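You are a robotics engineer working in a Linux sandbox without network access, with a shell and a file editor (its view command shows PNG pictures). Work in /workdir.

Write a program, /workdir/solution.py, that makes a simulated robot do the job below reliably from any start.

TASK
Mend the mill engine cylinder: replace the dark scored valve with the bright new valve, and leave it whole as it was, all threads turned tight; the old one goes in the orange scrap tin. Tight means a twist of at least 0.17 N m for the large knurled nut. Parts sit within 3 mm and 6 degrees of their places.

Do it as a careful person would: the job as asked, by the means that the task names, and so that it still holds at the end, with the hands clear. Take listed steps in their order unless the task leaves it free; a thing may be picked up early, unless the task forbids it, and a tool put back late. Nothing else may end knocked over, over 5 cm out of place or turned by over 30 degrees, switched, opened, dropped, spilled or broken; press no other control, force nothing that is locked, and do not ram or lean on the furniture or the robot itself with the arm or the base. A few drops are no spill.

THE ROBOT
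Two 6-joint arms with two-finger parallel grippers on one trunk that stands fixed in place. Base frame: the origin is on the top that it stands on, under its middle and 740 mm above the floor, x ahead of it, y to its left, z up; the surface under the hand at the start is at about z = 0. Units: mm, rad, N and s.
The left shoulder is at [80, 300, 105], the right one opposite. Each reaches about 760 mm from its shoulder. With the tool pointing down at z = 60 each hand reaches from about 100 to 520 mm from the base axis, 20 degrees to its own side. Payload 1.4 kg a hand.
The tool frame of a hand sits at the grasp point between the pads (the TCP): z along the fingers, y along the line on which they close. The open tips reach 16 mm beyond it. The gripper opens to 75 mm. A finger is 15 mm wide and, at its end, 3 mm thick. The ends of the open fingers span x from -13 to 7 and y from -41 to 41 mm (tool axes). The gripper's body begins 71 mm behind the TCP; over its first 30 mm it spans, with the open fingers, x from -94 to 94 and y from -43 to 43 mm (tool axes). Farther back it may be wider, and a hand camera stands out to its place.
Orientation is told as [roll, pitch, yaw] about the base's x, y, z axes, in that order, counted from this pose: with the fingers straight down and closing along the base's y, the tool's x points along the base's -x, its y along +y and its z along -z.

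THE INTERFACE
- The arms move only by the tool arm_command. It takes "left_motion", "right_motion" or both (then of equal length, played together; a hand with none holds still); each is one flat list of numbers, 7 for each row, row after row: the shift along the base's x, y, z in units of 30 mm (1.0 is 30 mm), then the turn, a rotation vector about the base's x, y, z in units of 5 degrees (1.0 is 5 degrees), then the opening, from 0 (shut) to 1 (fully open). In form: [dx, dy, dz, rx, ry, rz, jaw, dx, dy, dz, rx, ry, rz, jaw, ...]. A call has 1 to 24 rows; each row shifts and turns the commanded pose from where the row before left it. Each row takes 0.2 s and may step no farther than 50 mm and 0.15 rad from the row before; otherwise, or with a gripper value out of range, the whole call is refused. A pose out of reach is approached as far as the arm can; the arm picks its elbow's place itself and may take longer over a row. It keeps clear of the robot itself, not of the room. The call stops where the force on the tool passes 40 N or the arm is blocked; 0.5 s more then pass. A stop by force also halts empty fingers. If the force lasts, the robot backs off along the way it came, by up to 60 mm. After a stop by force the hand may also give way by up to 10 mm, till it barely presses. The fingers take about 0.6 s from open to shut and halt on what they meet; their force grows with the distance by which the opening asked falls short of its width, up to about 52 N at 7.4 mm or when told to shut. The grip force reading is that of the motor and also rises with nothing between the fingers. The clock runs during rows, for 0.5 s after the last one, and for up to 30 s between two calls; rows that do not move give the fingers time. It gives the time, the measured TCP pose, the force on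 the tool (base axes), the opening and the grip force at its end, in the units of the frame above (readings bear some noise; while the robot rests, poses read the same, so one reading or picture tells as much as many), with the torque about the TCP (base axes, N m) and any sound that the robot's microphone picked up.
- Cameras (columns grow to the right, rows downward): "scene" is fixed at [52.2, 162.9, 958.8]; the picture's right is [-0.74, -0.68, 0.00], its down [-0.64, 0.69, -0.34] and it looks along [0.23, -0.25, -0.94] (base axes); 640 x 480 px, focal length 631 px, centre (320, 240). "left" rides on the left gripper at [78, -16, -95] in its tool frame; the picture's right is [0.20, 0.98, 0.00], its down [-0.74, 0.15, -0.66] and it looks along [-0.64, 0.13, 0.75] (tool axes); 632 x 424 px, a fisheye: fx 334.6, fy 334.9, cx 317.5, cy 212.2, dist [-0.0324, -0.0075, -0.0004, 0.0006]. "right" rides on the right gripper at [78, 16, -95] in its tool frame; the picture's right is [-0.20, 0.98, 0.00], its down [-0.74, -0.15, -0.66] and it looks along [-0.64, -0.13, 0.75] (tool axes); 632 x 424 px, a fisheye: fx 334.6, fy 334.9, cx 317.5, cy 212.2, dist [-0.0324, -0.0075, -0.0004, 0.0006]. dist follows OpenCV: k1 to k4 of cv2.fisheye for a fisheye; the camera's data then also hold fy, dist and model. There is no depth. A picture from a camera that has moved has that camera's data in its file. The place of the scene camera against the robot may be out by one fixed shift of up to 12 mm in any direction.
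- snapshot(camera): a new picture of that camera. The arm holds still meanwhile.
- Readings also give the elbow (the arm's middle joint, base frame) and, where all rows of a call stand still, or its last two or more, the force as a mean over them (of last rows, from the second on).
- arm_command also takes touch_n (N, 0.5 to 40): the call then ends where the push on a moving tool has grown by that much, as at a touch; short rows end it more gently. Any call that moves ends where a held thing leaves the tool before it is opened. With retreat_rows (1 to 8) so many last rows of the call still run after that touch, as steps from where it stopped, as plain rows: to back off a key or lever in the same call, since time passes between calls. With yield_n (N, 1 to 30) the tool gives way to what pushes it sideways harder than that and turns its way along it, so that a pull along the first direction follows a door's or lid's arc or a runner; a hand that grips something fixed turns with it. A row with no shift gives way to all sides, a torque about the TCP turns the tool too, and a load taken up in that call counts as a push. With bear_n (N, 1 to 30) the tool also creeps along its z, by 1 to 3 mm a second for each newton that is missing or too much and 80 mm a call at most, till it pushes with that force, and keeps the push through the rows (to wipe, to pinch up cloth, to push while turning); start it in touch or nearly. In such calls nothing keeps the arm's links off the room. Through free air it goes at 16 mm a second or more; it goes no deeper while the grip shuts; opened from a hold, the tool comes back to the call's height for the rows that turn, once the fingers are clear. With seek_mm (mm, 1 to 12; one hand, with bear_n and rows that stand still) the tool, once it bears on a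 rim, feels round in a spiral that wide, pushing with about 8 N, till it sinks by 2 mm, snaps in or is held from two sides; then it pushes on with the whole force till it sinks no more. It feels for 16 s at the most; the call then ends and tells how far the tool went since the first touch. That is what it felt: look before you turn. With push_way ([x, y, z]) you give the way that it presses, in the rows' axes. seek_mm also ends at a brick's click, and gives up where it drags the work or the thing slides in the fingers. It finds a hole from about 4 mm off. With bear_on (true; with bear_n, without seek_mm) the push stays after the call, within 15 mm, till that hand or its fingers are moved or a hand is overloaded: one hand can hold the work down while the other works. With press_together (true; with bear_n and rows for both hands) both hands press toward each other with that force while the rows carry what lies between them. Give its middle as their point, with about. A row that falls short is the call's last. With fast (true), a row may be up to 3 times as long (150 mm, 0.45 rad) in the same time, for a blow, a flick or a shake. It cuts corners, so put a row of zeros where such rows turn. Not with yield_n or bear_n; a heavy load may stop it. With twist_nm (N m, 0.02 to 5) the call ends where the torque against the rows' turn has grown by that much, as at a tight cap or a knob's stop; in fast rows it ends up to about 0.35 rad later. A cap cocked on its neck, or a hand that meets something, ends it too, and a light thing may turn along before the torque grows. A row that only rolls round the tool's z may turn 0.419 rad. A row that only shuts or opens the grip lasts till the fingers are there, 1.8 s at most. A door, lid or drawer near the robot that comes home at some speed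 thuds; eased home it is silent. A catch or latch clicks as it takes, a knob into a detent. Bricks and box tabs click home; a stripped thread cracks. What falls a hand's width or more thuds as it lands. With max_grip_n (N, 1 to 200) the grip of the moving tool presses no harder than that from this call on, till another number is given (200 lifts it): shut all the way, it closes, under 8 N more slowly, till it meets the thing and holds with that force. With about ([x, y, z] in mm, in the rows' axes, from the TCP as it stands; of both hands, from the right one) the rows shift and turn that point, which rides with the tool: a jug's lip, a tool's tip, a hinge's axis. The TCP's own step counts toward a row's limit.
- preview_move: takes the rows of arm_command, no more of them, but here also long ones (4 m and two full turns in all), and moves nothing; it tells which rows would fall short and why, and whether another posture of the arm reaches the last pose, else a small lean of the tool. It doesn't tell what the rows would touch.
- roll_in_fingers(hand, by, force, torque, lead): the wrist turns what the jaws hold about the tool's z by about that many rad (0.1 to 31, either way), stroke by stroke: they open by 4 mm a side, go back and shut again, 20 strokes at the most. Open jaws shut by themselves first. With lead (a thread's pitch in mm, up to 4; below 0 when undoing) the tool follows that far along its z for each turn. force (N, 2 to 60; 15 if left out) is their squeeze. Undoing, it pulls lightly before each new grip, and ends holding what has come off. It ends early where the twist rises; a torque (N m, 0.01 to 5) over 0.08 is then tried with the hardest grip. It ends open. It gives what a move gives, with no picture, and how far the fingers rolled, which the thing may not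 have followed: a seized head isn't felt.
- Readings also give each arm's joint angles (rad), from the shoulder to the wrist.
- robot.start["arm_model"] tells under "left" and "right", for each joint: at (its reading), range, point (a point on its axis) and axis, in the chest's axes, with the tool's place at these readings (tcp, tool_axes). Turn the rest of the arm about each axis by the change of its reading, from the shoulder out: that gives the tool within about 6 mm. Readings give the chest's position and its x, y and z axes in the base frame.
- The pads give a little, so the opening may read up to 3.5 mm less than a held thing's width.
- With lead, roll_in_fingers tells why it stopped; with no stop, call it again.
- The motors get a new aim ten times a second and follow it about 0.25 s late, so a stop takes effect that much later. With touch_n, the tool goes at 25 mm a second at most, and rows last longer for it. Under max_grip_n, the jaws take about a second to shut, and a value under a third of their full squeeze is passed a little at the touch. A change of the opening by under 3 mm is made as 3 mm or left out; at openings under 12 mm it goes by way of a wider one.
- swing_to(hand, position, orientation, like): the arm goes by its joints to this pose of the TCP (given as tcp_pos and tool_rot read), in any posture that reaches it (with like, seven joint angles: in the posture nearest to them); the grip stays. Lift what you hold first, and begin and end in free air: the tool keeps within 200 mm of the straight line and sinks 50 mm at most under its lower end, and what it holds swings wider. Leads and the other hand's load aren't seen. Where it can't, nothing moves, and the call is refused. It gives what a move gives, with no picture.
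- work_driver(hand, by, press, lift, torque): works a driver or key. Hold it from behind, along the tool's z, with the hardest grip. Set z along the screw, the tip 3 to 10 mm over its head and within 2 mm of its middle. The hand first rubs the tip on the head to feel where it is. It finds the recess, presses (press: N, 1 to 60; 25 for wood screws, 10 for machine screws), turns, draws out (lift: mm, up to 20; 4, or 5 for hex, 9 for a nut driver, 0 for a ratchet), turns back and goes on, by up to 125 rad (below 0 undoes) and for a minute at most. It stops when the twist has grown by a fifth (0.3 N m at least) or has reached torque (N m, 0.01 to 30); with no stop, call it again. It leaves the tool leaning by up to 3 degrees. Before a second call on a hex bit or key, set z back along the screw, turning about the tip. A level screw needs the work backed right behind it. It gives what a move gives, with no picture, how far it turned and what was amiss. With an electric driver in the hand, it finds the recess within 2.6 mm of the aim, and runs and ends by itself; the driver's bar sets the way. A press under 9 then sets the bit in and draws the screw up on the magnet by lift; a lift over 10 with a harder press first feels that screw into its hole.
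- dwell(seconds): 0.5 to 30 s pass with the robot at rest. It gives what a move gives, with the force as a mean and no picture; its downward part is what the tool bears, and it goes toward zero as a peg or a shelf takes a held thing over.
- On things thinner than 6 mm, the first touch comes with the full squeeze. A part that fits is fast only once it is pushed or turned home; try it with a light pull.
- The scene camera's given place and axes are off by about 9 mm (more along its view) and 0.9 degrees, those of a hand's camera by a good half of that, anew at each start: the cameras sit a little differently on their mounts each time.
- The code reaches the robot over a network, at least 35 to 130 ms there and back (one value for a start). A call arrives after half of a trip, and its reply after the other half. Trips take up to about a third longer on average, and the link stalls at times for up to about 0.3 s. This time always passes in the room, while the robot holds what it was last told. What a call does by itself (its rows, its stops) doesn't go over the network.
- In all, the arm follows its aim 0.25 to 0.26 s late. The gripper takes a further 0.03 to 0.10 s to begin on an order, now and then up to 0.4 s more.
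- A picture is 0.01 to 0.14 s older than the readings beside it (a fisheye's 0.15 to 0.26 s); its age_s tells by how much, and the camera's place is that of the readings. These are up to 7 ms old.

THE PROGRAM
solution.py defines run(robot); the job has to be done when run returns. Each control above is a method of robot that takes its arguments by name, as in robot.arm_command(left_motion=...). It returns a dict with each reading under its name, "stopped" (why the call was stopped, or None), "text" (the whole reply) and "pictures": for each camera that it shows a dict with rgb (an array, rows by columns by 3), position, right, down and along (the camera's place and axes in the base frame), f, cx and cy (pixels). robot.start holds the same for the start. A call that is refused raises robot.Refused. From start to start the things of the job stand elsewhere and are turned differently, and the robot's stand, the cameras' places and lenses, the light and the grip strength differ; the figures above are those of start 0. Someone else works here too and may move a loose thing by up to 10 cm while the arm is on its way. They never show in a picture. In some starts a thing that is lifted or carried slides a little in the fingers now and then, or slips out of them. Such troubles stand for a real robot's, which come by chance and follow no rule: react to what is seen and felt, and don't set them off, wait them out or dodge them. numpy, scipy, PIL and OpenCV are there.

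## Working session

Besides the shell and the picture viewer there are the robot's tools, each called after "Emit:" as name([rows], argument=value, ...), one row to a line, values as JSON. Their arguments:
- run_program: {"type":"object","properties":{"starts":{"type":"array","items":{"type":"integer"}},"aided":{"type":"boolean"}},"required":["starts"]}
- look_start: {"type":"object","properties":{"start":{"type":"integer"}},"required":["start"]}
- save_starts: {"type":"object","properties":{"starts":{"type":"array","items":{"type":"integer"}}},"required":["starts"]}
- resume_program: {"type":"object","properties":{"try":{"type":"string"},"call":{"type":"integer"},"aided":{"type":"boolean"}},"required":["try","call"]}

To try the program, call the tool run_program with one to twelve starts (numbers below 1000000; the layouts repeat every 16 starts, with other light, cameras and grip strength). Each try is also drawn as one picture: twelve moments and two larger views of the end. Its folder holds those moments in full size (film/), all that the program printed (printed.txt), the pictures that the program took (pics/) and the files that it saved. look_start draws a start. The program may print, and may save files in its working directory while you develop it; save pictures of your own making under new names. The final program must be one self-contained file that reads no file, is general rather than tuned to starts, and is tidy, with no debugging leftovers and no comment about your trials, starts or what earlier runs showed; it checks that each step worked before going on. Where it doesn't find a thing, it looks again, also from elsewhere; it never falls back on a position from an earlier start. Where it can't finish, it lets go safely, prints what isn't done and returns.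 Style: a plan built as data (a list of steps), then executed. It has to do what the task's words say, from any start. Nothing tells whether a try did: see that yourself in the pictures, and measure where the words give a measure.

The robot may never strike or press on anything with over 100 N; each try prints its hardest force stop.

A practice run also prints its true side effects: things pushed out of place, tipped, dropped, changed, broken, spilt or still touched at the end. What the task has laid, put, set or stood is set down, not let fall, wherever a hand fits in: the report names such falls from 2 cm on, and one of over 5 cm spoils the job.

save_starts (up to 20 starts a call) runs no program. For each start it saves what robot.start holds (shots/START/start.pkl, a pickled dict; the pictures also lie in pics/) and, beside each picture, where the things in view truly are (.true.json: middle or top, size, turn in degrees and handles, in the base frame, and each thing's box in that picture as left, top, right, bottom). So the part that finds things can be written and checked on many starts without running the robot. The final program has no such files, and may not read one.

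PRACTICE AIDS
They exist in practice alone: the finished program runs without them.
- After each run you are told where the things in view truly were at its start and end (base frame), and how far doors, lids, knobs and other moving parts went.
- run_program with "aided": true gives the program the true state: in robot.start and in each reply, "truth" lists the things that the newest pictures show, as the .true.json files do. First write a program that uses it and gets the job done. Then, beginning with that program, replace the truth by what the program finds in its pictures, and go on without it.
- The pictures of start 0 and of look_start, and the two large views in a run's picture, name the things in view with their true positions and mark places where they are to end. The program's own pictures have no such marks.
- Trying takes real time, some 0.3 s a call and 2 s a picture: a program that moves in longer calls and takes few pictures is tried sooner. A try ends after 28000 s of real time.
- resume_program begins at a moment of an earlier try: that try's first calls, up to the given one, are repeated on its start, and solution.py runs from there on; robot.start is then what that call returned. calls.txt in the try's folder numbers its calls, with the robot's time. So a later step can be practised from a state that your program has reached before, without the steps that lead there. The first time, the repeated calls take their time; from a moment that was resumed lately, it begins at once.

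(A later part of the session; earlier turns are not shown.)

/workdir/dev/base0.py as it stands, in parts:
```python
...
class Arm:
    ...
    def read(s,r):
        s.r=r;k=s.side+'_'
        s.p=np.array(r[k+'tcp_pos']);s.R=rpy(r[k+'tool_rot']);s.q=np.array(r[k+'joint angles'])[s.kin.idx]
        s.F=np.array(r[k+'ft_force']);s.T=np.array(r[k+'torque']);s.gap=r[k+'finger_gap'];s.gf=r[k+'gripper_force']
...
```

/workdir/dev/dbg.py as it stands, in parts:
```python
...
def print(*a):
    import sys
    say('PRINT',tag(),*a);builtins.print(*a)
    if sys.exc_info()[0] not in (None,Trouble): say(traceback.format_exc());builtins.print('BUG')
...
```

```bash
cd /workdir; cp dev/old/final_037.py solution.py; awk '/^=== 6/,0' runs/038_start526/log.txt | cut -c1-260 | head -42; echo; grep -h -B6 -A2 NOWAY runs/038_start523/log.txt | cut -c1-300
```

```text
=== 6 scrap old valve #279 t=337 real 516
      look #282 t=342 l 0.91 at [150.2  84.3 109.1] moved [ 3.5 -4.1 -1.6]
      look #284 t=346 l 0.65 at [155.3  67.8 108.7] moved [-0.2  0.4 -1.5]
    work_out_pose #284 t=346 2 [152.3  69.8  17.8]/87.1/1.2 0.94 sup 89
  inspect #284 t=346 tin [149.7  91.1  23. ] left [152.3  69.8  23. ]/87.1/0.0 TRUE tin[151,66,23]/87/0
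      look #287 t=353 l 0.64 at [ -0.3   1.5 146.2] moved [-0.5  0.  -6.3]
      look #289 t=354 l 0.63 at [ -1.2   0.8 125.5] moved [-1.   0.7 -0. ]
    line_up #290 t=355 miss [-0.5 -0.   1.1 -0.2  0.  -0.1]
      look #292 t=356 l 0.62 at [  0.4  -0.2 107.1] moved [ 0.1 -0.1 -0. ]
    line_up #293 t=357 miss [ 0.1 -0.3  0.2  0.3 -0.   0. ]
    close_on #294 t=359 l p[  0.1   0.5 104.5] z[-0.1 -0.1] yaw-0 F[ 1. -0.  1.] Tz0.01 gap21.3/58 TRUE old[0,0,91]/0/0
      look #298 t=362 l 0.68 at [  0.3  -0.4 124.6] moved [0.5 0.4 0.1] held -1.00 [ 0.4 -0.  14.2] [ 0.1 -0.1]
  grasp #298 t=362 old valve l p[  0.3  -0.4 124.6] z[-0.2 -0.2] yaw-0 F[ 0.  0. -1.] Tz0.00 gap21.3/58 TRUE old[0,-1,110]/0/0
      look #300 t=367 l 0.78 at [149.7  65.8  87.8] moved [-1.  -1.1 -0. ] held -1.00 [ 0.5 -0.  14.3] [ 0.3 -0.1]
    watch #300 t=367 tin [154.3  70.4  17.4]/87.1/0.7 TRUE tin[151,66,23]/87/0
      td start #301 t=370 11.5 goal [153.2  69.3  40.5] F [ 1.8 -1.4 -1.2] sag [-1.  3. -8.  2.  3.  4.] lead [ -2.   0.  14. -11. -11.  -4.] TRUE old[155,70,32]/45/10
    touch_down #302 t=371 10.0 l p[152.9  69.8  50.5] z[6.1 6.1] yaw45 F[-1.  0. -0.] Tz0.00 gap21.3/58 [154.1  71.   36.3]/44.5/9.0 TRUE old[155,68,30]/44/9
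  put_down #302 t=371 RAISED something lies where the old valve was to go
PRINT #302 t=371 scrap: something lies where the old valve was to go
PRINT #303 t=373 scrap: neither hand reaches the tin
PRINT #303 t=373 scrap: neither hand reaches the tin
PRINT #303 t=373 scrap: neither hand reaches the tin
PRINT #303 t=373 scrap: neither hand reaches the tin
PRINT #303 t=373 scrap: neither hand reaches the tin
PRINT #303 t=373 scrap: neither hand reaches the tin
PRINT #303 t=373 scrap: neither hand reaches the tin
--- 6 False #303 t=373 cyl [302.4 104.7] -93.9 off [ 68   8 -30 -69  19  38   0   0   0   0   0   0] TRUE new[222,-62,21]/152/0 plate[-128,111,17]/56/0 nut[-119,-41,19]/-38/0 old[155,69,61]/44/9 tin[151,66,23]/87/0 cyl[0,0,68]/0/0
=== 13 stand_clear None #303 t=373 real 554
      look #306 t=380 l 0.58 at [-175.7  -20.7   72.2] moved [ 1.7 -2.2 -7.9] held -1.00 [ 0.5 -0.1 14.3] [ 0.4 -0.1]
      td start #307 t=382 3.0 goal [-179.7  -19.4   34.8] F [-0.3 -0.5  0.4] sag [-3.  3. -7.  2.  3.  3.] lead [-4. 13.  2. -2.  0. -8.] TRUE old[-179,-21,24]/55/0
    touch_down #309 t=385 -0.5 l p[-179.7  -19.7   34.4] z[ 0.  -0.3] yaw55 F[-1. -1.  7.] Tz0.00 gap21.3/57 [-180.   -20.3   20.1]/55.1/0.2 TRUE old[-180,-21,20]/55/0
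    let_go #310 t=386 l p[-180.3  -21.1   34.5] z[ 0.1 -0.4] yaw55 F[-1.  0. -1.] Tz-0.01 gap35.3/0
  put_down #311 t=388 l p[-179.9  -21.6   81.1] z[-0.  -0.8] yaw55 F[-1.  0. -0.] Tz0.01 gap35.3/0 TRUE new[222,-62,21]/152/0 chest[0,-130,10]/-5/0 plate[-128,111,17]/56/0 nut[-119,-41,19]/-38/0 nut[-121,21,19]/118/0 old[-180,-21,21]/55/0 cyl[0,0,68]/0/0 tin[1
--- 13 True #312 t=392 cyl [303.2 106.1] -93.6 off [ 63   7 -29 -69  19  38   0   0   0   0   0   0] TRUE new[222,-62,21]/152/0 chest[0,-130,10]/-5/0 plate[-128,111,17]/56/0 nut[-119,-41,19]/-38/0 nut[-121,21,19]/118/0 old[-180,-21,21]/55/0 cyl[0,0,68]/0/0
PRINT #312 t=392 Not done: lay the old valve in the tin; seat the new valve; put the chest back; put the plate back; screw the rear nut on tight; screw the front nut on tight; see that the old valve is in the tin

    let_go #264 t=354 l p[202.7  76.3  49.3] z[17.9  8.4] yaw25 F[ 0. -0.  1.] Tz0.01 gap35.6/0
  put_down #265 t=356 l p[202.5  76.8  90.2] z[22.8 10.5] yaw25 F[ 2. -4.  0.] Tz-0.01 gap35.6/0 TRUE new[155,-60,21]/-9/0 chest[72,119,22]/27/0 plate[-48,121,17]/27/0 old[207,79,25]/25/0 tin[200,75,23]/0/0 cyl[0,0,68]/0/0
      look #266 t=356 l 0.74 at [202.3  75.8  83.8] moved [-0.2 -1.  -6.5]
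    watch #266 t=356 old valve [205.   77.5  26.4]/26.0/1.8 TRUE old[207,79,25]/25/0
--- 6 True #266 t=356 cyl [194.   26.2] -90.9 off [  6  14 -12   1  44 -49   0   0   0   0   0   0] TRUE new[155,-60,21]/-9/0 chest[72,119,22]/27/0 plate[-48,121,17]/27/0 old[207,79,25]/25/0 tin[200,75,23]/0/0 cyl[0,0,68]/0/0
=== 7 put_back new valve #266 t=356 real 535
NOWAY #267 t=358 from l p[202.   75.7  83.3] z[22.6 10.4] yaw25 F[ 1. -2.  0.] Tz-0.03 gap74.9/0 to [157.  -59.1  82.5]/-74.5/180.0 ['run', 'run', 'carry_out', 'carry_out', 'put_back', 'locate', 'g', 'inspect', 'travel']
  inspect #267 t=358 RAISED the left hand has no free way
PRINT #267 t=358 put_back: the left hand has no free way
NOWAY #267 t=358 from l p[202.   75.7  83.3] z[22.6 10.4] yaw25 F[ 1. -2.  0.] Tz-0.03 gap74.9/0 to [157.  -59.1 102.5]/-74.5/180.0 ['run', 'run', 'carry_out', 'carry_out', 'put_back', 'locate', 'g', 'inspect', 'travel']
  inspect #267 t=358 RAISED the left hand has no free way
PRINT #267 t=358 put_back: the left hand has no free way
```

```bash
cd /workdir; python - <<'E'
import glob,re,numpy as np
Z=[];TD=[];OT=[]
for f in sorted(glob.glob('runs/02[3-9]_*/log.txt')+glob.glob('runs/03[08]_*/log.txt')):
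    L=open(f).read().split('\n')
    for i,l in enumerate(L):
        m=re.match(r'\s+watch .* tin \[\s*(\S+)\s+(\S+)\s+(\S+)\s*\]/\S+(?: TRUE tin\[(\S+),(\S+),(\S+)\])?',l)
        if m:
            td=next((x for x in L[i:i+4] if 'touch_down' in x),None)
            if td:
                h=float(td.split()[3]);mm=re.search(r'\[\s*(\S+)\s+(\S+)\s+(\S+)\s*\]/\S+ TRUE old\[(\S+),(\S+),(\S+)\]',td)
                Z.append((float(m[3]),h,*( [float(mm[3])-float(mm[6]),float(mm[6])] if mm else [np.nan]*2)))
        if 'touch_down' in l and any('put_down' in x for x in L[i+1:i+3]) and not any('watch' in x and ' tin ' in x for x in L[i-2:i]):
            try: OT.append(float(l.split()[3]))
            except: pass
Z=np.array(Z);np.set_printoptions(linewidth=200,precision=1,suppress=True)
print('tin z seen',np.sort(Z[:,0]));print('td height',np.sort(Z[:,1]));print('believed-true',np.sort(Z[:,2]));print('true z',np.sort(Z[:,3]))
print('other put-downs',len(OT),np.percentile(OT,[0,1,5,25,50,75,95,99,100]))
E
cat dev/dv.py | head -40; cat dev/lv.py; sed -n 1,60p dev/src/65_pose.py
```

```text
tin z seen [17.4 18.  18.5 18.6 18.8 18.8 18.9 18.9 19.  19.  19.  19.1 19.1 19.2 19.2 19.2 19.3 19.4 19.4 19.5 19.5 19.6 19.7 19.7 19.7 19.7 19.7 19.7 19.8 20.  21.7]
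td height [ 2.   2.1  2.6  2.7  2.8  2.9  3.2  3.2  3.4  3.5  3.6  3.7  3.8  3.8  3.9  4.   4.   4.2  4.2  4.3  4.3  4.6  4.6  4.7  4.7  4.7  4.9  5.   5.2  5.3 10. ]
believed-true [2.9 3.  3.2 3.7 3.8 3.8 4.  4.  4.2 4.5 4.8 5.  5.  5.1 5.1 5.2 5.3 5.5 6.3 nan nan nan nan nan nan nan nan nan nan nan nan]
true z [25. 25. 26. 26. 26. 26. 27. 27. 28. 28. 28. 28. 28. 28. 28. 28. 28. 28. 30. nan nan nan nan nan nan nan nan nan nan nan nan]
other put-downs 173 [-4.  -2.7 -1.7 -1.1 -0.7 -0.1  1.2  7.3 15.5]
import glob,pickle,os,sys,json,time
import numpy as np
np.set_printoptions(precision=2,suppress=True,linewidth=220)
for f in sorted(glob.glob('/workdir/dev/src/*.py')): exec(compile(open(f).read(),f,'exec'),globals())
from mont import mont
def draw(view,items,scale=2,crop=None,gamma=0.75):
    im=(255*(view.rgb[:,:,::-1]/255.)**gamma).astype(np.uint8)
    im=cv2.resize(im,None,fx=scale,fy=scale,interpolation=cv2.INTER_CUBIC)
    cols=[(0,0,255),(0,255,0),(255,0,255),(255,255,0),(0,255,255),(255,0,0)]
    for k,px in enumerate(items):
        for a in px:
            x,y=((a+.5)*scale).astype(int);im[max(y-1,0):max(y+1,0),max(x-1,0):max(x+1,0)]=cols[k%6]
    if crop is not None:
        x0,y0,x1,y1=[int(max(0,c)*scale) for c in crop];im=im[y0:y1,x0:x1]
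    return im
def epx(view,shape,fc,covers=()): return view.pixels(place(fc,view.edges(shape,fc,covers)[0]))
def truth(s,name):
    return [t for t in json.load(open(f'/workdir/shots/{s}/pics/000_scene.true.json'))['things'] if t['name']==name and 'centre' in t]
from dv import *
def last(k=-1): return sorted(glob.glob('/workdir/runs/*'))[k]
def rundir(d): return last() if d=='-' else d if '/' in d else sorted(glob.glob('/workdir/runs/'+d+'*'))[0]
def load(d):
    d=rundir(d);L=pickle.load(open(d+'/log.pkl','rb'))
    if 'rgb' not in L[0]['pic']:
        F=[f for f in sorted(glob.glob(d+'/pics/*.png'),key=lambda f:int(os.path.basename(f).split('_')[0])) if not os.path.basename(f).startswith('000_')]
        for l,f in zip(L[::-1],F[::-1]): l['file']=f
    return L
def mkview(l):
    v=View(dict(l['pic'],rgb=cv2.imread(l['file'])[:,:,::-1]) if 'file' in l else l['pic'])
    if 'tool' in l: v.frame=l['tool']@l['mount'];v.covers=[(gripper_shape(l['gap']),inverse(l['mount']),1.5)]
    return v
def marks(l):
    v=mkview(l);P=make_parts();sh=cylinder_shape();out=[];cov=[]
    if 'parts' not in l: return []
    for k,(f,fitted) in l['parts'].items():
        if k==l['held']: fc=inverse(l['mount'])@l['grip'];out.append(epx(v,P[k].shape,fc));cov=[(P[k].shape,fc,1.5)]
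        elif fitted: sh.join(P[k].shape,f)
        elif f is not None: out.append(epx(v,P[k].shape,inverse(v.frame)@f))
    return [epx(v,sh,inverse(v.frame),cov)]+([np.vstack(out)] if out else [])
if __name__=='__main__':
    L=load(sys.argv[1]);ns=[int(x) for x in sys.argv[2].split(',')]
    sc=float(sys.argv[3]) if len(sys.argv)>3 else 1
    crop=[int(x) for x in sys.argv[4].split(',')] if len(sys.argv)>4 and sys.argv[4]!='-' else (0,0,640,480)
    S=[min(L,key=lambda l:abs(l['n']-n)) for n in ns]
    ims=[draw(mkview(l),marks(l) if len(sys.argv)<6 else [],sc,crop) for l in S]
    mont(ims,max(1,min(len(ims),1550//ims[0].shape[1])),'/tmp/a.png',1,[l['n'] for l in S])


# ---------------------------------------------------------------- how a loose part lies


def edge_maps(view, centre, size):
    """For eight directions, how much each pixel of a patch looks like an edge that runs that way."""
    patch = view.sample(view.ink, np.stack(np.meshgrid(*[np.arange(-size, size + 1)] * 2), axis=-1) + centre)
    right, down = cv2.Sobel(patch, -1, 1, 0) / 4, cv2.Sobel(patch, -1, 0, 1) / 4
    maps = []
    for angle in np.arange(8) * np.pi / 8:
        across, along = (np.sqrt(((right * np.cos(a) + down * np.sin(a)) ** 2).mean(axis=2))
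                         for a in (angle, angle + np.pi / 2))
        strength = np.clip((across - 1.2 * along - 0.015) / 0.11, 0, 1).astype(np.float32)
        maps.append(cv2.GaussianBlur(cv2.dilate(strength, np.ones((3, 3))), (0, 0), 1.5))
    return np.array(maps)


class Patch:
    """The part of a picture round a point, for trying out many poses of a shape."""

    def __init__(self, view, position, radius):
        self.view, self.back = view, inverse(view.frame)
        self.scale = view.focal[0] / length(place(self.back, position))
        self.centre, self.slack = view.project(position).round(), int((4 + 0.3 * radius) * self.scale)
        self.size = int(1.5 * radius * self.scale) + self.slack + 8
        self.maps = edge_maps(view, self.centre, self.size)
        self.windows = np.lib.stride_tricks.sliding_window_view(self.maps, (2 * self.slack + 1,) * 2, axis=(1, 2))

    def support(self, shape, frame):
        """How many millimetres of the shape's edges are borne out, less those that aren't, and at what shift."""
        seen = self.back @ frame
        points, tangents = self.view.edges(shape, seen)
        if len(points) < 4:
            return 0.0, np.zeros(3)
        pixels, normals = self.view.across(seen, points, tangents)
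        weights = shape.spacing * np.linalg.norm(np.cross(unit(points - inverse(seen)[:3, 3]), tangents), axis=1)
        way = np.round(np.arctan2(normals[:, 1], normals[:, 0]) * 8 / np.pi).astype(int) % 8
        column, row = np.clip(np.round(pixels - self.centre) + self.size - self.slack, 0,
                              2 * (self.size - self.slack)).astype(int).T
        scores = np.tensordot(weights, self.windows[way, row, column], 1) - 0.3 * weights.sum()
        at = np.unravel_index(scores.argmax(), scores.shape)
        rays = self.view.rays([self.centre, self.centre + np.array(at[::-1]) - self.slack])
        return float(scores[at]), (rays[1] - rays[0]) * length(seen[:3, 3])
```

View /workdir/runs/037_start526/pics/324_left.png

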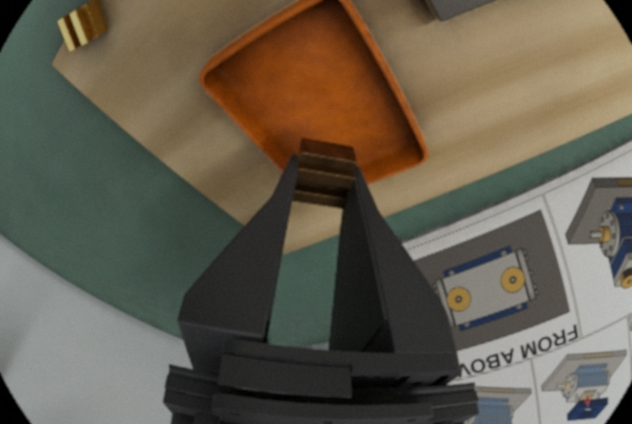

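```bash
cd /workdir; ls; ls dev dev/src; wc -l dev/src/*; md5sum solution.py; cat dev/mk.sh
```

```text
dev
pics
runs
shots
solution.py
start0
dev:
base0.py
c1.py
c10.py
c11.py
c12.py
c13.py
c14.py
c15.py
c16.py
c17.py
c2.py
c3.py
c4.py
c5.py
c6.py
c7.py
c8.py
c9.py
cl.py
d1.py
d2.py
d3.py
d4.py
dbg.py
dry.py
dv.py
e1.py
e2.py
e3.py
e4.py
e5.py
e6.py
e7.py
e8.py
ecommon.py
ed.py
endpics.py
fingba.py
fingfit.py
fm.py
geo1.py
geo2.py
ins.py
insp.py
insp2.py
kin.py
lg.sh
lv.py
mk.sh
monkey.py
mont.py
old
res.py
sheet.py
src
state.py
t1.py
t2.py
t3.py
t4.py
t5.py
te.py
th.py
ti.py
valvepics.py

dev/src:
10_geom.py
20_shape.py
30_view.py
40_calib.py
50_arm.py
60_things.py
65_pose.py
70_bench.py
75_find.py
80_moves.py
85_handling.py
90_job.py
   82 dev/src/10_geom.py
  120 dev/src/20_shape.py
  148 dev/src/30_view.py
   27 dev/src/40_calib.py
  228 dev/src/50_arm.py
  131 dev/src/60_things.py
   44 dev/src/65_pose.py
  145 dev/src/70_bench.py
  147 dev/src/75_find.py
  195 dev/src/80_moves.py
  421 dev/src/85_handling.py
  377 dev/src/90_job.py
 2065 total
77589a16da5296b9854aae599271991c  solution.py
#!/bin/bash
cd /workdir/dev; cat src/*.py dbg.py "$@" > ../solution.py
```

```bash
cd /workdir; cat dev/src/85_handling.py
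```

```text
# ---------------------------------------------------------------- looking at parts


def note_frame(bench, arm, part, frame):
    """Takes in where a loose part was seen. If it lies flat, its height tells that of the hand."""
    part.frame, part.sure = levelled(frame), True
    error = frame[2, 3] - ground(bench, frame[:3, 3], part) - part.extent(part.frame[2, :3])
    if lies_flat(part.frame) and abs(error) < 7:
        part.frame[2, 3] -= error
        arm.offsets -= np.linalg.solve(arm.with_jacobian(arm.joints)[1], np.r_[UP * error, 0, 0, 0])


def watch(bench, arm, part, shift=3.0, tilt=1.0):
    """Takes a picture and brings the frame of a part in view up to date. Gives the frame as it was measured."""
    view = bench.look(arm)
    frame, fit = fit_part(bench, [view], part, part.frame, shift, tilt if lies_flat(part.frame) else max(tilt, 3.0))
    if fit.agree < 0.34 or fit.count < 12 or colour_share(view, part, frame)[1] > 0.45:
        part.sure = part.fitted
        raise Trouble(f"the {part.name} is not where it should be")
    if not part.fitted:
        note_frame(bench, arm, part, frame)
    return frame


def viewpoints(bench, arm, part, position, yaws=()):
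    """Poses of the hand from which its camera sees a place well, the best first. Their yaws differ from these."""
    room, solid, fingers = Room(bench, arm), bench.landmarks(), gripper_shape(75)
    bearing, heights = arm.bearing(position), np.array([42, 62, 90, 120]) + max(20.0, 0.6 * part.radius)
    away = length(arm.base[:2] - position[:2])
    back = unit((arm.base - position) * (1, 1, 0)) * (away - np.clip(away, 140, 490))
    asides = [np.zeros(3)] + [turn((0, 0, bearing + k * np.pi / 2))[:, 0] * 45 for k in range(4)]
    for aside, height, turned in itertools.product(asides, heights, (-45, 45, -20, 20, -70, 70, -95, 95)):
        yaw = bearing + turned * DEG
        if all(abs(yaw - other) > 60 * DEG for other in yaws):
            tool = arm.leaning(hand_pose(position + back + aside + UP * height, yaw))
            if tool is not None and room.hand_room(tool) > 15 and not count_alike(tool, arm.barred):
                camera = tool @ arm.mount
                seen = place(inverse(camera), position)
                if (np.all(np.abs(seen[:2]) < seen[2] * np.array([0.8, 0.5]))
                        and not solid.hides(camera[:3, 3], position[None] + UP * 5, 1).any()
                        and not fingers.hides(arm.mount[:3, 3], place(inverse(tool), position[None]), 4).any()):
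                    yield tool, yaw


def onlooker(bench, part, position):
    """The arm that can see a place from two sides, the main one if that can; else the nearer one."""
    for arm in sorted(bench.arms, key=lambda arm: arm is not bench.main):
        if length(arm.base[:2] - position[:2]) < 515 + part.radius:
            first = next(viewpoints(bench, arm, part, position), None)
            if first and next(viewpoints(bench, arm, part, position, first[1:]), None):
                return arm
    return min(bench.arms, key=lambda arm: length(arm.base[:2] - position[:2]))


def inspect(bench, part, position):
    """Looks for a part near a place from two sides. Gives the arm that found it there, or None."""
    arm = onlooker(bench, part, position)
    engage(bench, arm)
    if not arm.held and arm.gap < 65:
        arm.set_jaw(75)
    views, positions, yaws = [], [], []
    for _ in range(4):
        tool, yaw = next(viewpoints(bench, arm, part, position, yaws), (None, None))
        if tool is None:
            break
        travel(bench, arm, tool)
        view = bench.look(arm)
        near = [(score - length(spot - position) / 100, spot) for score, spot in spots(bench, view, part)
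                if score > 0.3 and length(spot - position) < 130]
        if not near:
            return None
        spot = max(near, key=lambda choice: choice[0])[1]
        if length(spot - position) > 15 + 0.3 * part.radius:
            views, positions, yaws = [], [], []
        else:
            views, positions, yaws = views + [view], positions + [spot], yaws + [yaw]
        position = spot
        if len(views) == 2:
            break
    if not views:
        return None
    frame, agree, support = work_out_pose(bench, views, part, positions)
    share = max(colour_share(view, part, frame)[0] for view in views)
    if share < 0.2 or agree < part.crisp - 0.25 * min(share, 0.6):
        return None
    rival = next((other for other in bench.parts.values()
                  if other.colour is part.colour and other.turns != part.turns and not other.fitted), None)
    if rival and work_out_pose(bench, views, rival, positions).support > support:
        return None
    if part.turns > 2 and abs(frame[2, 2]) > 0.75:
        frame = right_side_up(views, frame)
    note_frame(bench, arm, part, nearest_copy(part, frame, frame if part.frame is None else part.frame))
    part.fitted = sits_in_place(part, levelled(frame))
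    return arm


def leads(bench, part):
    """Places worth a close look: where the part was last, then whatever wider pictures show."""
    def best(views):
        found = [(length(spot - last) / 900 - score, spot) for view in views for score, spot in spots(bench, view, part)
                 if score > 0.4 and all(length(spot - arm.base) > 95 for arm in bench.arms)]
        return [spot for _, spot in sorted(found, key=lambda choice: choice[0])[:4]]

    last = np.zeros(3) if part.frame is None else part.frame[:3, 3]
    if part.frame is not None:
        yield np.r_[last[:2], ground(bench, last, part) + part.half[2]]
    for arm in bench.arms:
        retire(bench, arm)
    yield from best([bench.overview()])
    for arm in sorted(bench.arms, key=lambda arm: arm is not bench.main):
        engage(bench, arm)
        yield from best(look_round(bench, arm, 0.45 * length(arm.base), (-1.6, -0.8, 0, 0.8, 1.6))
                        + look_round(bench, arm, 0, (1.5, 0, -1.5)))


def neighbours(bench, part, within):
    """The loose parts, other than the tin, that lie close to a part."""
    return [other for other in bench.loose(but=part) if part.frame is not None and other.name != "tin"
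            and length((other.frame - part.frame)[:2, 3]) < part.radius + other.radius + within]


def locate(bench, part):
    """Finds out where a part is and how it lies, and looks again at the parts that it may have struck."""
    struck, tried = neighbours(bench, part, 30), []
    for doubtful in [part, *struck]:
        doubtful.sure = doubtful.fitted = False
    for position in leads(bench, part):
        if all(length(position - earlier) > 12 for earlier in tried):
            tried.append(position)
            if inspect(bench, part, position):
                break
    else:
        for other in bench.loose():
            other.sure = False
        raise Trouble(f"the {part.name} is nowhere to be seen")
    for other in dict.fromkeys(struck + neighbours(bench, part, 30)):
        other.sure = False
        inspect(bench, other, other.frame[:3, 3])


def line_up(bench, arm, goal_of, within, part=None):
    """Looks and corrects till the hand is at the pose that goal_of gives."""
    for _ in range(5):
        if part is None or part.fitted:
            bench.look(arm)
        else:
            watch(bench, arm, part)
        goal = goal_of()
        miss = step_between(arm.tool, goal)
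        if length(miss[:3]) < within and length(miss[3:]) < 1.5 * within * DEG:
            break
        if length(miss[:3]) > 4:
            arm.slide(goal, 6)
        arm.settle(goal, 0.7 * within)
        if max(length(miss[:3]), length(step_between(arm.tool, goal)[:3])) < 2.5 * within:
            break
    if length(step_between(arm.tool, goal)[:3]) > 2 + 1.5 * within:
        raise Trouble(f"the {arm.side} hand is held up")


# ---------------------------------------------------------------- taking and setting down


def close_on(arm, part, width, force=200):
    arm.set_jaw(0, max_grip_n=force)
    if not -4 < arm.gap - width < 2.5:
        part.sure = False
        raise Trouble(f"the fingers did not close on the {part.name}")


def let_go(arm, spare=14):
    part, arm.held = arm.held, None
    if part:
        part.frame = arm.tool @ arm.grip
    arm.set_jaw(arm.gap + spare, relax=True)


def rise(arm, height, pace=10.0):
    arm.slide(arm.lifted(arm.tool, height), pace)


def grips(part):
    """The ways to take a part as it lies, as its frames in the tool's; those with the hand most upright come first."""
    found = []
    sides = [hand_pose((0, 0, 0), yaw) for yaw in np.arange(0, 360, 90 if part.turns == 2 else 30) * DEG]
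    for side in sides + [pose(axes=turn((way * np.pi / 2, 0, 0))) for way in (-1, 1)]:
        for pitch in np.arange(0, 360, 5) * DEG:
            axes = side[:3, :3] @ turn((0, pitch, 0))
            upright = -part.frame[2, :3] @ axes[:, 2]
            if upright > np.cos(41 * DEG) and part.extent(axes[:, 1]) < 30:
                found += [(extra - 40 * upright, pose((0, 0, part.grip_depth + extra), axes.T)) for extra in (0, 2)]
    return [grip for _, grip in sorted(found, key=lambda choice: choice[0])]


def width_of(part, grip):
    return 2 * part.extent(grip[1, :3])


def grasp(bench, arm, part, grip):
    """Takes a part with this grip and lifts it clear."""
    def goal(height=0.0):
        return arm.backed(part.frame @ inverse(grip), height)

    engage(bench, arm)
    part.missed.append(goal())
    arm.set_jaw(Room(bench, arm, part).opening(part.frame @ inverse(grip), width_of(part, grip)) or 75)
    travel(bench, arm, goal(HOVER))
    if part.fitted:
        bench.look(arm)
    else:
        watch(bench, arm, part, 4.0)
    just_above = min(1.5 * part.extent(part.frame[2, :3]) + 6, HOVER)
    arm.slide(goal(just_above), 8)
    line_up(bench, arm, lambda: goal(just_above), 2.0, part)
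    arm.slide(goal(), 5)
    line_up(bench, arm, goal, 1.0, part)
    close_on(arm, part, width_of(part, grip))
    arm.held, arm.grip, part.missed = part, inverse(arm.tool) @ part.frame, []
    arm.grip[1, 3] = 0
    if part.fitted:
        part.fitted = False
        draw_off(arm, part)
    else:
        rise(arm, HOVER)
    bench.look(arm)


def draw_off(arm, part):
    """Lifts the held part straight off its guide."""
    start, lift = arm.tool, part.mouth + 4 - (arm.tool @ arm.grip)[2, 3]
    for height in np.linspace(0, lift, int(np.ceil(lift / 12)) + 1)[1:]:
        arm.slide(arm.lifted(start, height), 4)
        arm.settle(arm.lifted(start, height), 1.2, 2)
    arm.slide(arm.lifted(start, lift + 12), 6)


def touch_down(arm, goal, most):
    """Lowers the hand towards goal and on, by most at the most, till something bears it. Gives its height over goal."""
    while arm.tool[2, 3] > goal[2, 3] - most:
        before = arm.tool[2, 3]
        arm.slide(shifted(goal, UP * (before - 4.5 - goal[2, 3])), 1.5)
        if before - arm.tool[2, 3] < 1.6:
            break
    return arm.tool[2, 3] - goal[2, 3]


def resting_tool(arm, part, grip, spot, axes):
    """The pose of a hand with these axes at which the part in its grip just rests on spot."""
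    middle = spot + UP * part.extent((axes @ grip[:3, :3])[2])
    return pose(middle - axes @ grip[:3, 3], axes)


def put_down(bench, arm, spot_of, axes, holder=None):
    """Sets the held part down on the point that spot_of gives, which may lie in a holder."""
    part = arm.held

    def goal(height=0.0):
        return arm.lifted(resting_tool(arm, part, arm.grip, spot_of(), axes), height)

    travel(bench, arm, goal(HOVER))
    if holder:
        watch(bench, arm, holder, 5.0)
    else:
        bench.look(arm)
    arm.slide(goal(4), 6)
    if touch_down(arm, goal(), 10) > 7:
        bench.clutter.append(spot_of())
        raise Trouble(f"something lies where the {part.name} was to go")
    let_go(arm)
    part.frame = levelled(part.frame, 50 * DEG)
    part.frame[2, 3] = spot_of()[2] + part.extent(part.frame[2, :3])
    arm.slide(arm.backed(arm.tool, HOVER), 8)


def free_spots(bench, arms, part, margin=28):
    """Points of the board and the mat with room for a part, handy for these arms, the best first.

    Seen from the cylinder they lie beside the other parts, so that no part is carried over another.
    """
    points = np.array(list(itertools.product(np.arange(-250, 260, 10.0), np.arange(-190, 170, 10.0), [0])))
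    points[:, 2] = ground(bench, points, part)
    room = Room(bench, arms[0], part)
    room.boxes = room.boxes[2:]
    score = np.minimum(room.distance(points + UP * 10) - part.radius, margin) - 0.04 * np.linalg.norm(points, axis=1)
    score -= 0.04 * np.maximum(points[:, 1], -40)
    from_edge = np.abs(np.maximum(np.abs(points[:, 0]) - 270, np.abs(points[:, 1] - 55) - 125))
    score += 16 * (points[:, 2] == BOARD_TOP) - 99 * (from_edge < part.radius + 8) - 99 * (points[:, 2] > BOARD_TOP)
    score -= 0.3 * np.maximum(190 - np.linalg.norm(points[:, :2] - arms[0].root[:2, 3], axis=1), 0)
    for other in bench.loose(but=part):
        there = other.frame[:2, 3]
        apart = np.minimum(np.arccos(unit(points[:, :2]) @ unit(there)), np.pi / 2)
        beside = np.minimum(np.linalg.norm(points[:, :2], axis=1), length(there)) * np.sin(apart)
        score += 0.45 * np.minimum(beside - 0.75 * (other.radius + part.radius) - 14, 0)
    for arm in arms:
        away = np.linalg.norm(points[:, :2] - arm.base[:2], axis=1)
        score -= 0.12 * np.maximum(away - 320, 0) + 0.3 * np.maximum(210 - away, 0) + 99 * (away > 455)
    return points[np.argsort(-score)[:12]]


def set_aside(bench, arm):
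    """Sets the held part down on a free spot, as it is held."""
    part, room = arm.held, Room(bench, arm)
    for spare, spot, turned in itertools.product((16, 5), free_spots(bench, [arm], part), (0, 30, -30, 60, -60)):
        axes = hand_pose(spot, arm.bearing((0, 0)) + turned * DEG)[:3, :3]
        axes = levelled(pose(axes=axes) @ arm.grip, 50 * DEG)[:3, :3] @ arm.grip[:3, :3].T
        tool = resting_tool(arm, part, arm.grip, spot, axes)
        if room.body_room(tool) > spare and room.opening(shifted(tool, UP * 4), arm.gap):
            return put_down(bench, arm, lambda: spot, axes)
    raise Trouble(f"there is no free spot for the {part.name}")


def turns_to_go(part, up):
    """How many quarter turns a part needs to stand upright, once it has settled with up (in its own frame) on top."""
    if abs(up[2]) < np.abs(up[:2]).max():
        return 1
    return 2 if up[2] < 0 and part.ups[:, 2].min() < 0 else 0


def relay(bench, part, receiver):
    """Moves a part to a free spot in the receiver's reach, tipping it towards upright. Tells whether a hand could."""
    plans, to_go = [], turns_to_go(part, part.frame[2, :3])
    for arm in bench.arms:
        room, spot = Room(bench, arm, part), free_spots(bench, [arm, receiver], part, 65)[0]
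        effort = 25 * (arm is not receiver) + 25 * (not arm.calibrated)
        effort += max(0.0, length(arm.base[:2] - part.frame[:2, 3]) - 480)
        hands = [hand_pose(spot, arm.bearing(spot) + turned * DEG, pitch * DEG)[:3, :3]
                 for turned in (90, -90, 60, -60, 0) for pitch in range(-40, 41, 5)]
        for grip in grips(part):
            tool = part.frame @ inverse(grip)
            if room.opening(tool, width_of(part, grip)):
                spare = min(room.finger_room(shifted(tool, UP * 6), width_of(part, grip) + 9), room.body_room(tool), 8)
                cost = 2 * grip[2, 3] - 3 * spare + 40 * count_alike(tool, part.missed + arm.barred) + effort
                cannot_tip = to_go > 0 and abs(grip[1, 2]) > 0.5
                for order, axes in enumerate(hands):
                    up = axes[2] @ grip[:3, :3]
                    off_flat = np.arccos(min(1.0, max(abs(up[2]), np.abs(up[:2]).max()))) / DEG
                    slant = slant_of(tool) + slant_of(axes)
                    no_better = np.trace(axes.T @ tool[:3, :3]) > 2 or cannot_tip
                    if off_flat < 26 and not (no_better and length(spot[:2] - part.frame[:2, 3]) < 40):
                        left_over = 100 * turns_to_go(part, up) + 30 * cannot_tip + off_flat
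                        plans.append((cost + left_over + 0.3 * slant + 0.1 * order, arm, room, spot, grip, axes))
    for _, arm, room, spot, grip, axes in sorted(plans, key=lambda plan: plan[0]):
        if room.opening(shifted(resting_tool(arm, part, grip, spot, axes), UP), width_of(part, grip)):
            grasp(bench, arm, part, grip)
            put_down(bench, arm, lambda: spot, axes)
            part.sure = False
            return True
    return False


def pushes(bench, arm, part, by):
    """Level pushes that would take a part farther into the open, as (cost, way, the hand's pose behind the part).

    A slab that stands on its edge is pushed near its top, to lay it over.
    """
    middle, room, above_ground = part.frame[:3, 3], Room(bench, arm, part), Room(bench, arm, part)
    above_ground.boxes, tall = room.boxes[2:], part.extent(part.frame[2, :3])
    on_edge = tall > 20 and abs(part.frame[2, 2]) < 0.3
    corners = place(part.frame, CORNERS * part.half) + 2 * UP
    leans = [np.zeros(3)] + [tilt * DEG * way for tilt in (-30, 30) for way in np.eye(3)[:2]]
    for angle in np.arange(0, 360, 15) * DEG:
        way = turn((0, 0, angle))[:, 0]
        path = [room.distance(corners + way * along).min() for along in np.linspace(0, by, 6)]
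        if min(path) > min(path[0], 1.5) - 2.5 and (not on_edge or abs(way @ part.frame[:3, 2]) > 0.97):
            gain = min(above_ground.distance((middle + way * by)[None])[0] - part.radius, 30)
            behind = middle - way * (part.extent(way @ part.frame[:3, :3]) + 13) + UP * (tall - 6) * on_edge
            for height, lean, turned in itertools.product((-1.5, 3.5), leans, range(-90, 91, 30)):
                axes = turn(lean) @ hand_pose(behind, arm.bearing(behind) + turned * DEG)[:3, :3]
                tool = pose(behind + UP * height - FINGER_TIP * axes[:, 2], axes)
                again = count_alike(tool, part.missed + arm.barred)
                yield 0.3 * slant_of(tool) + height + 0.03 * abs(turned) + 30 * again - gain, way, tool


def shove(bench, part, by=40.0):
    """Pushes a part that no hand can take out into the open with the fingertips."""
    for arm in sorted(bench.arms, key=lambda arm: arm is not bench.main):
        before, after = Room(bench, arm), Room(bench, arm, part)
        for _, way, tool in sorted(pushes(bench, arm, part, by + 10), key=lambda push: push[0]):
            if before.opening(tool, 0) and all(after.opening(shifted(tool, way * k * by), 0) for k in (0.4, 0.8, 1.2)):
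                part.missed.append(tool)
                engage(bench, arm)
                arm.set_jaw(9)
                travel(bench, arm, arm.lifted(tool, HOVER))
                bench.look(arm)
                arm.slide(tool, 5)
                line_up(bench, arm, lambda: tool, 1.5)
                part.frame, part.sure = shifted(part.frame, way * by), False
                arm.slide(shifted(tool, way * 1.2 * by), 3)
                arm.slide(shifted(tool, way * by), 3)
                return rise(arm, HOVER)
    part.sure = False
    raise Trouble(f"neither hand can get at the {part.name}")


def fetch(bench, arm, part, suits):
    """Gets a part into a hand with a grip that suits, moving and turning it first if need be."""
    for other in bench.arms:
        if other.held and (other is not arm or other.held is not part or not suits(other.grip)):
            set_aside(bench, other)
    for _ in range(8):
        if arm.held:
            return
        if not part.sure:
            locate(bench, part)
        room = Room(bench, arm, part)
        usable = [grip for grip in grips(part)
                  if suits(grip) and room.opening(part.frame @ inverse(grip), width_of(part, grip))]
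        if usable:
            grasp(bench, arm, part, min(usable, key=lambda grip: awkwardness(room, part, grip)))
        elif not any(relay(bench, thing, arm) for thing in [part] + neighbours(bench, part, 12) if thing.sure):
            shove(bench, part)
    if not arm.held:
        raise Trouble(f"the {part.name} cannot be got into the hand")


def awkwardness(room, part, grip):
    tool = part.frame @ inverse(grip)
    roll, again = room.arm.solve(tool)[0][5], count_alike(tool, part.missed + room.arm.barred)
    return slant_of(grip) + 3 * grip[2, 3] + 2 * abs(roll) + 8 * again - 0.6 * min(room.body_room(tool), 15)
```

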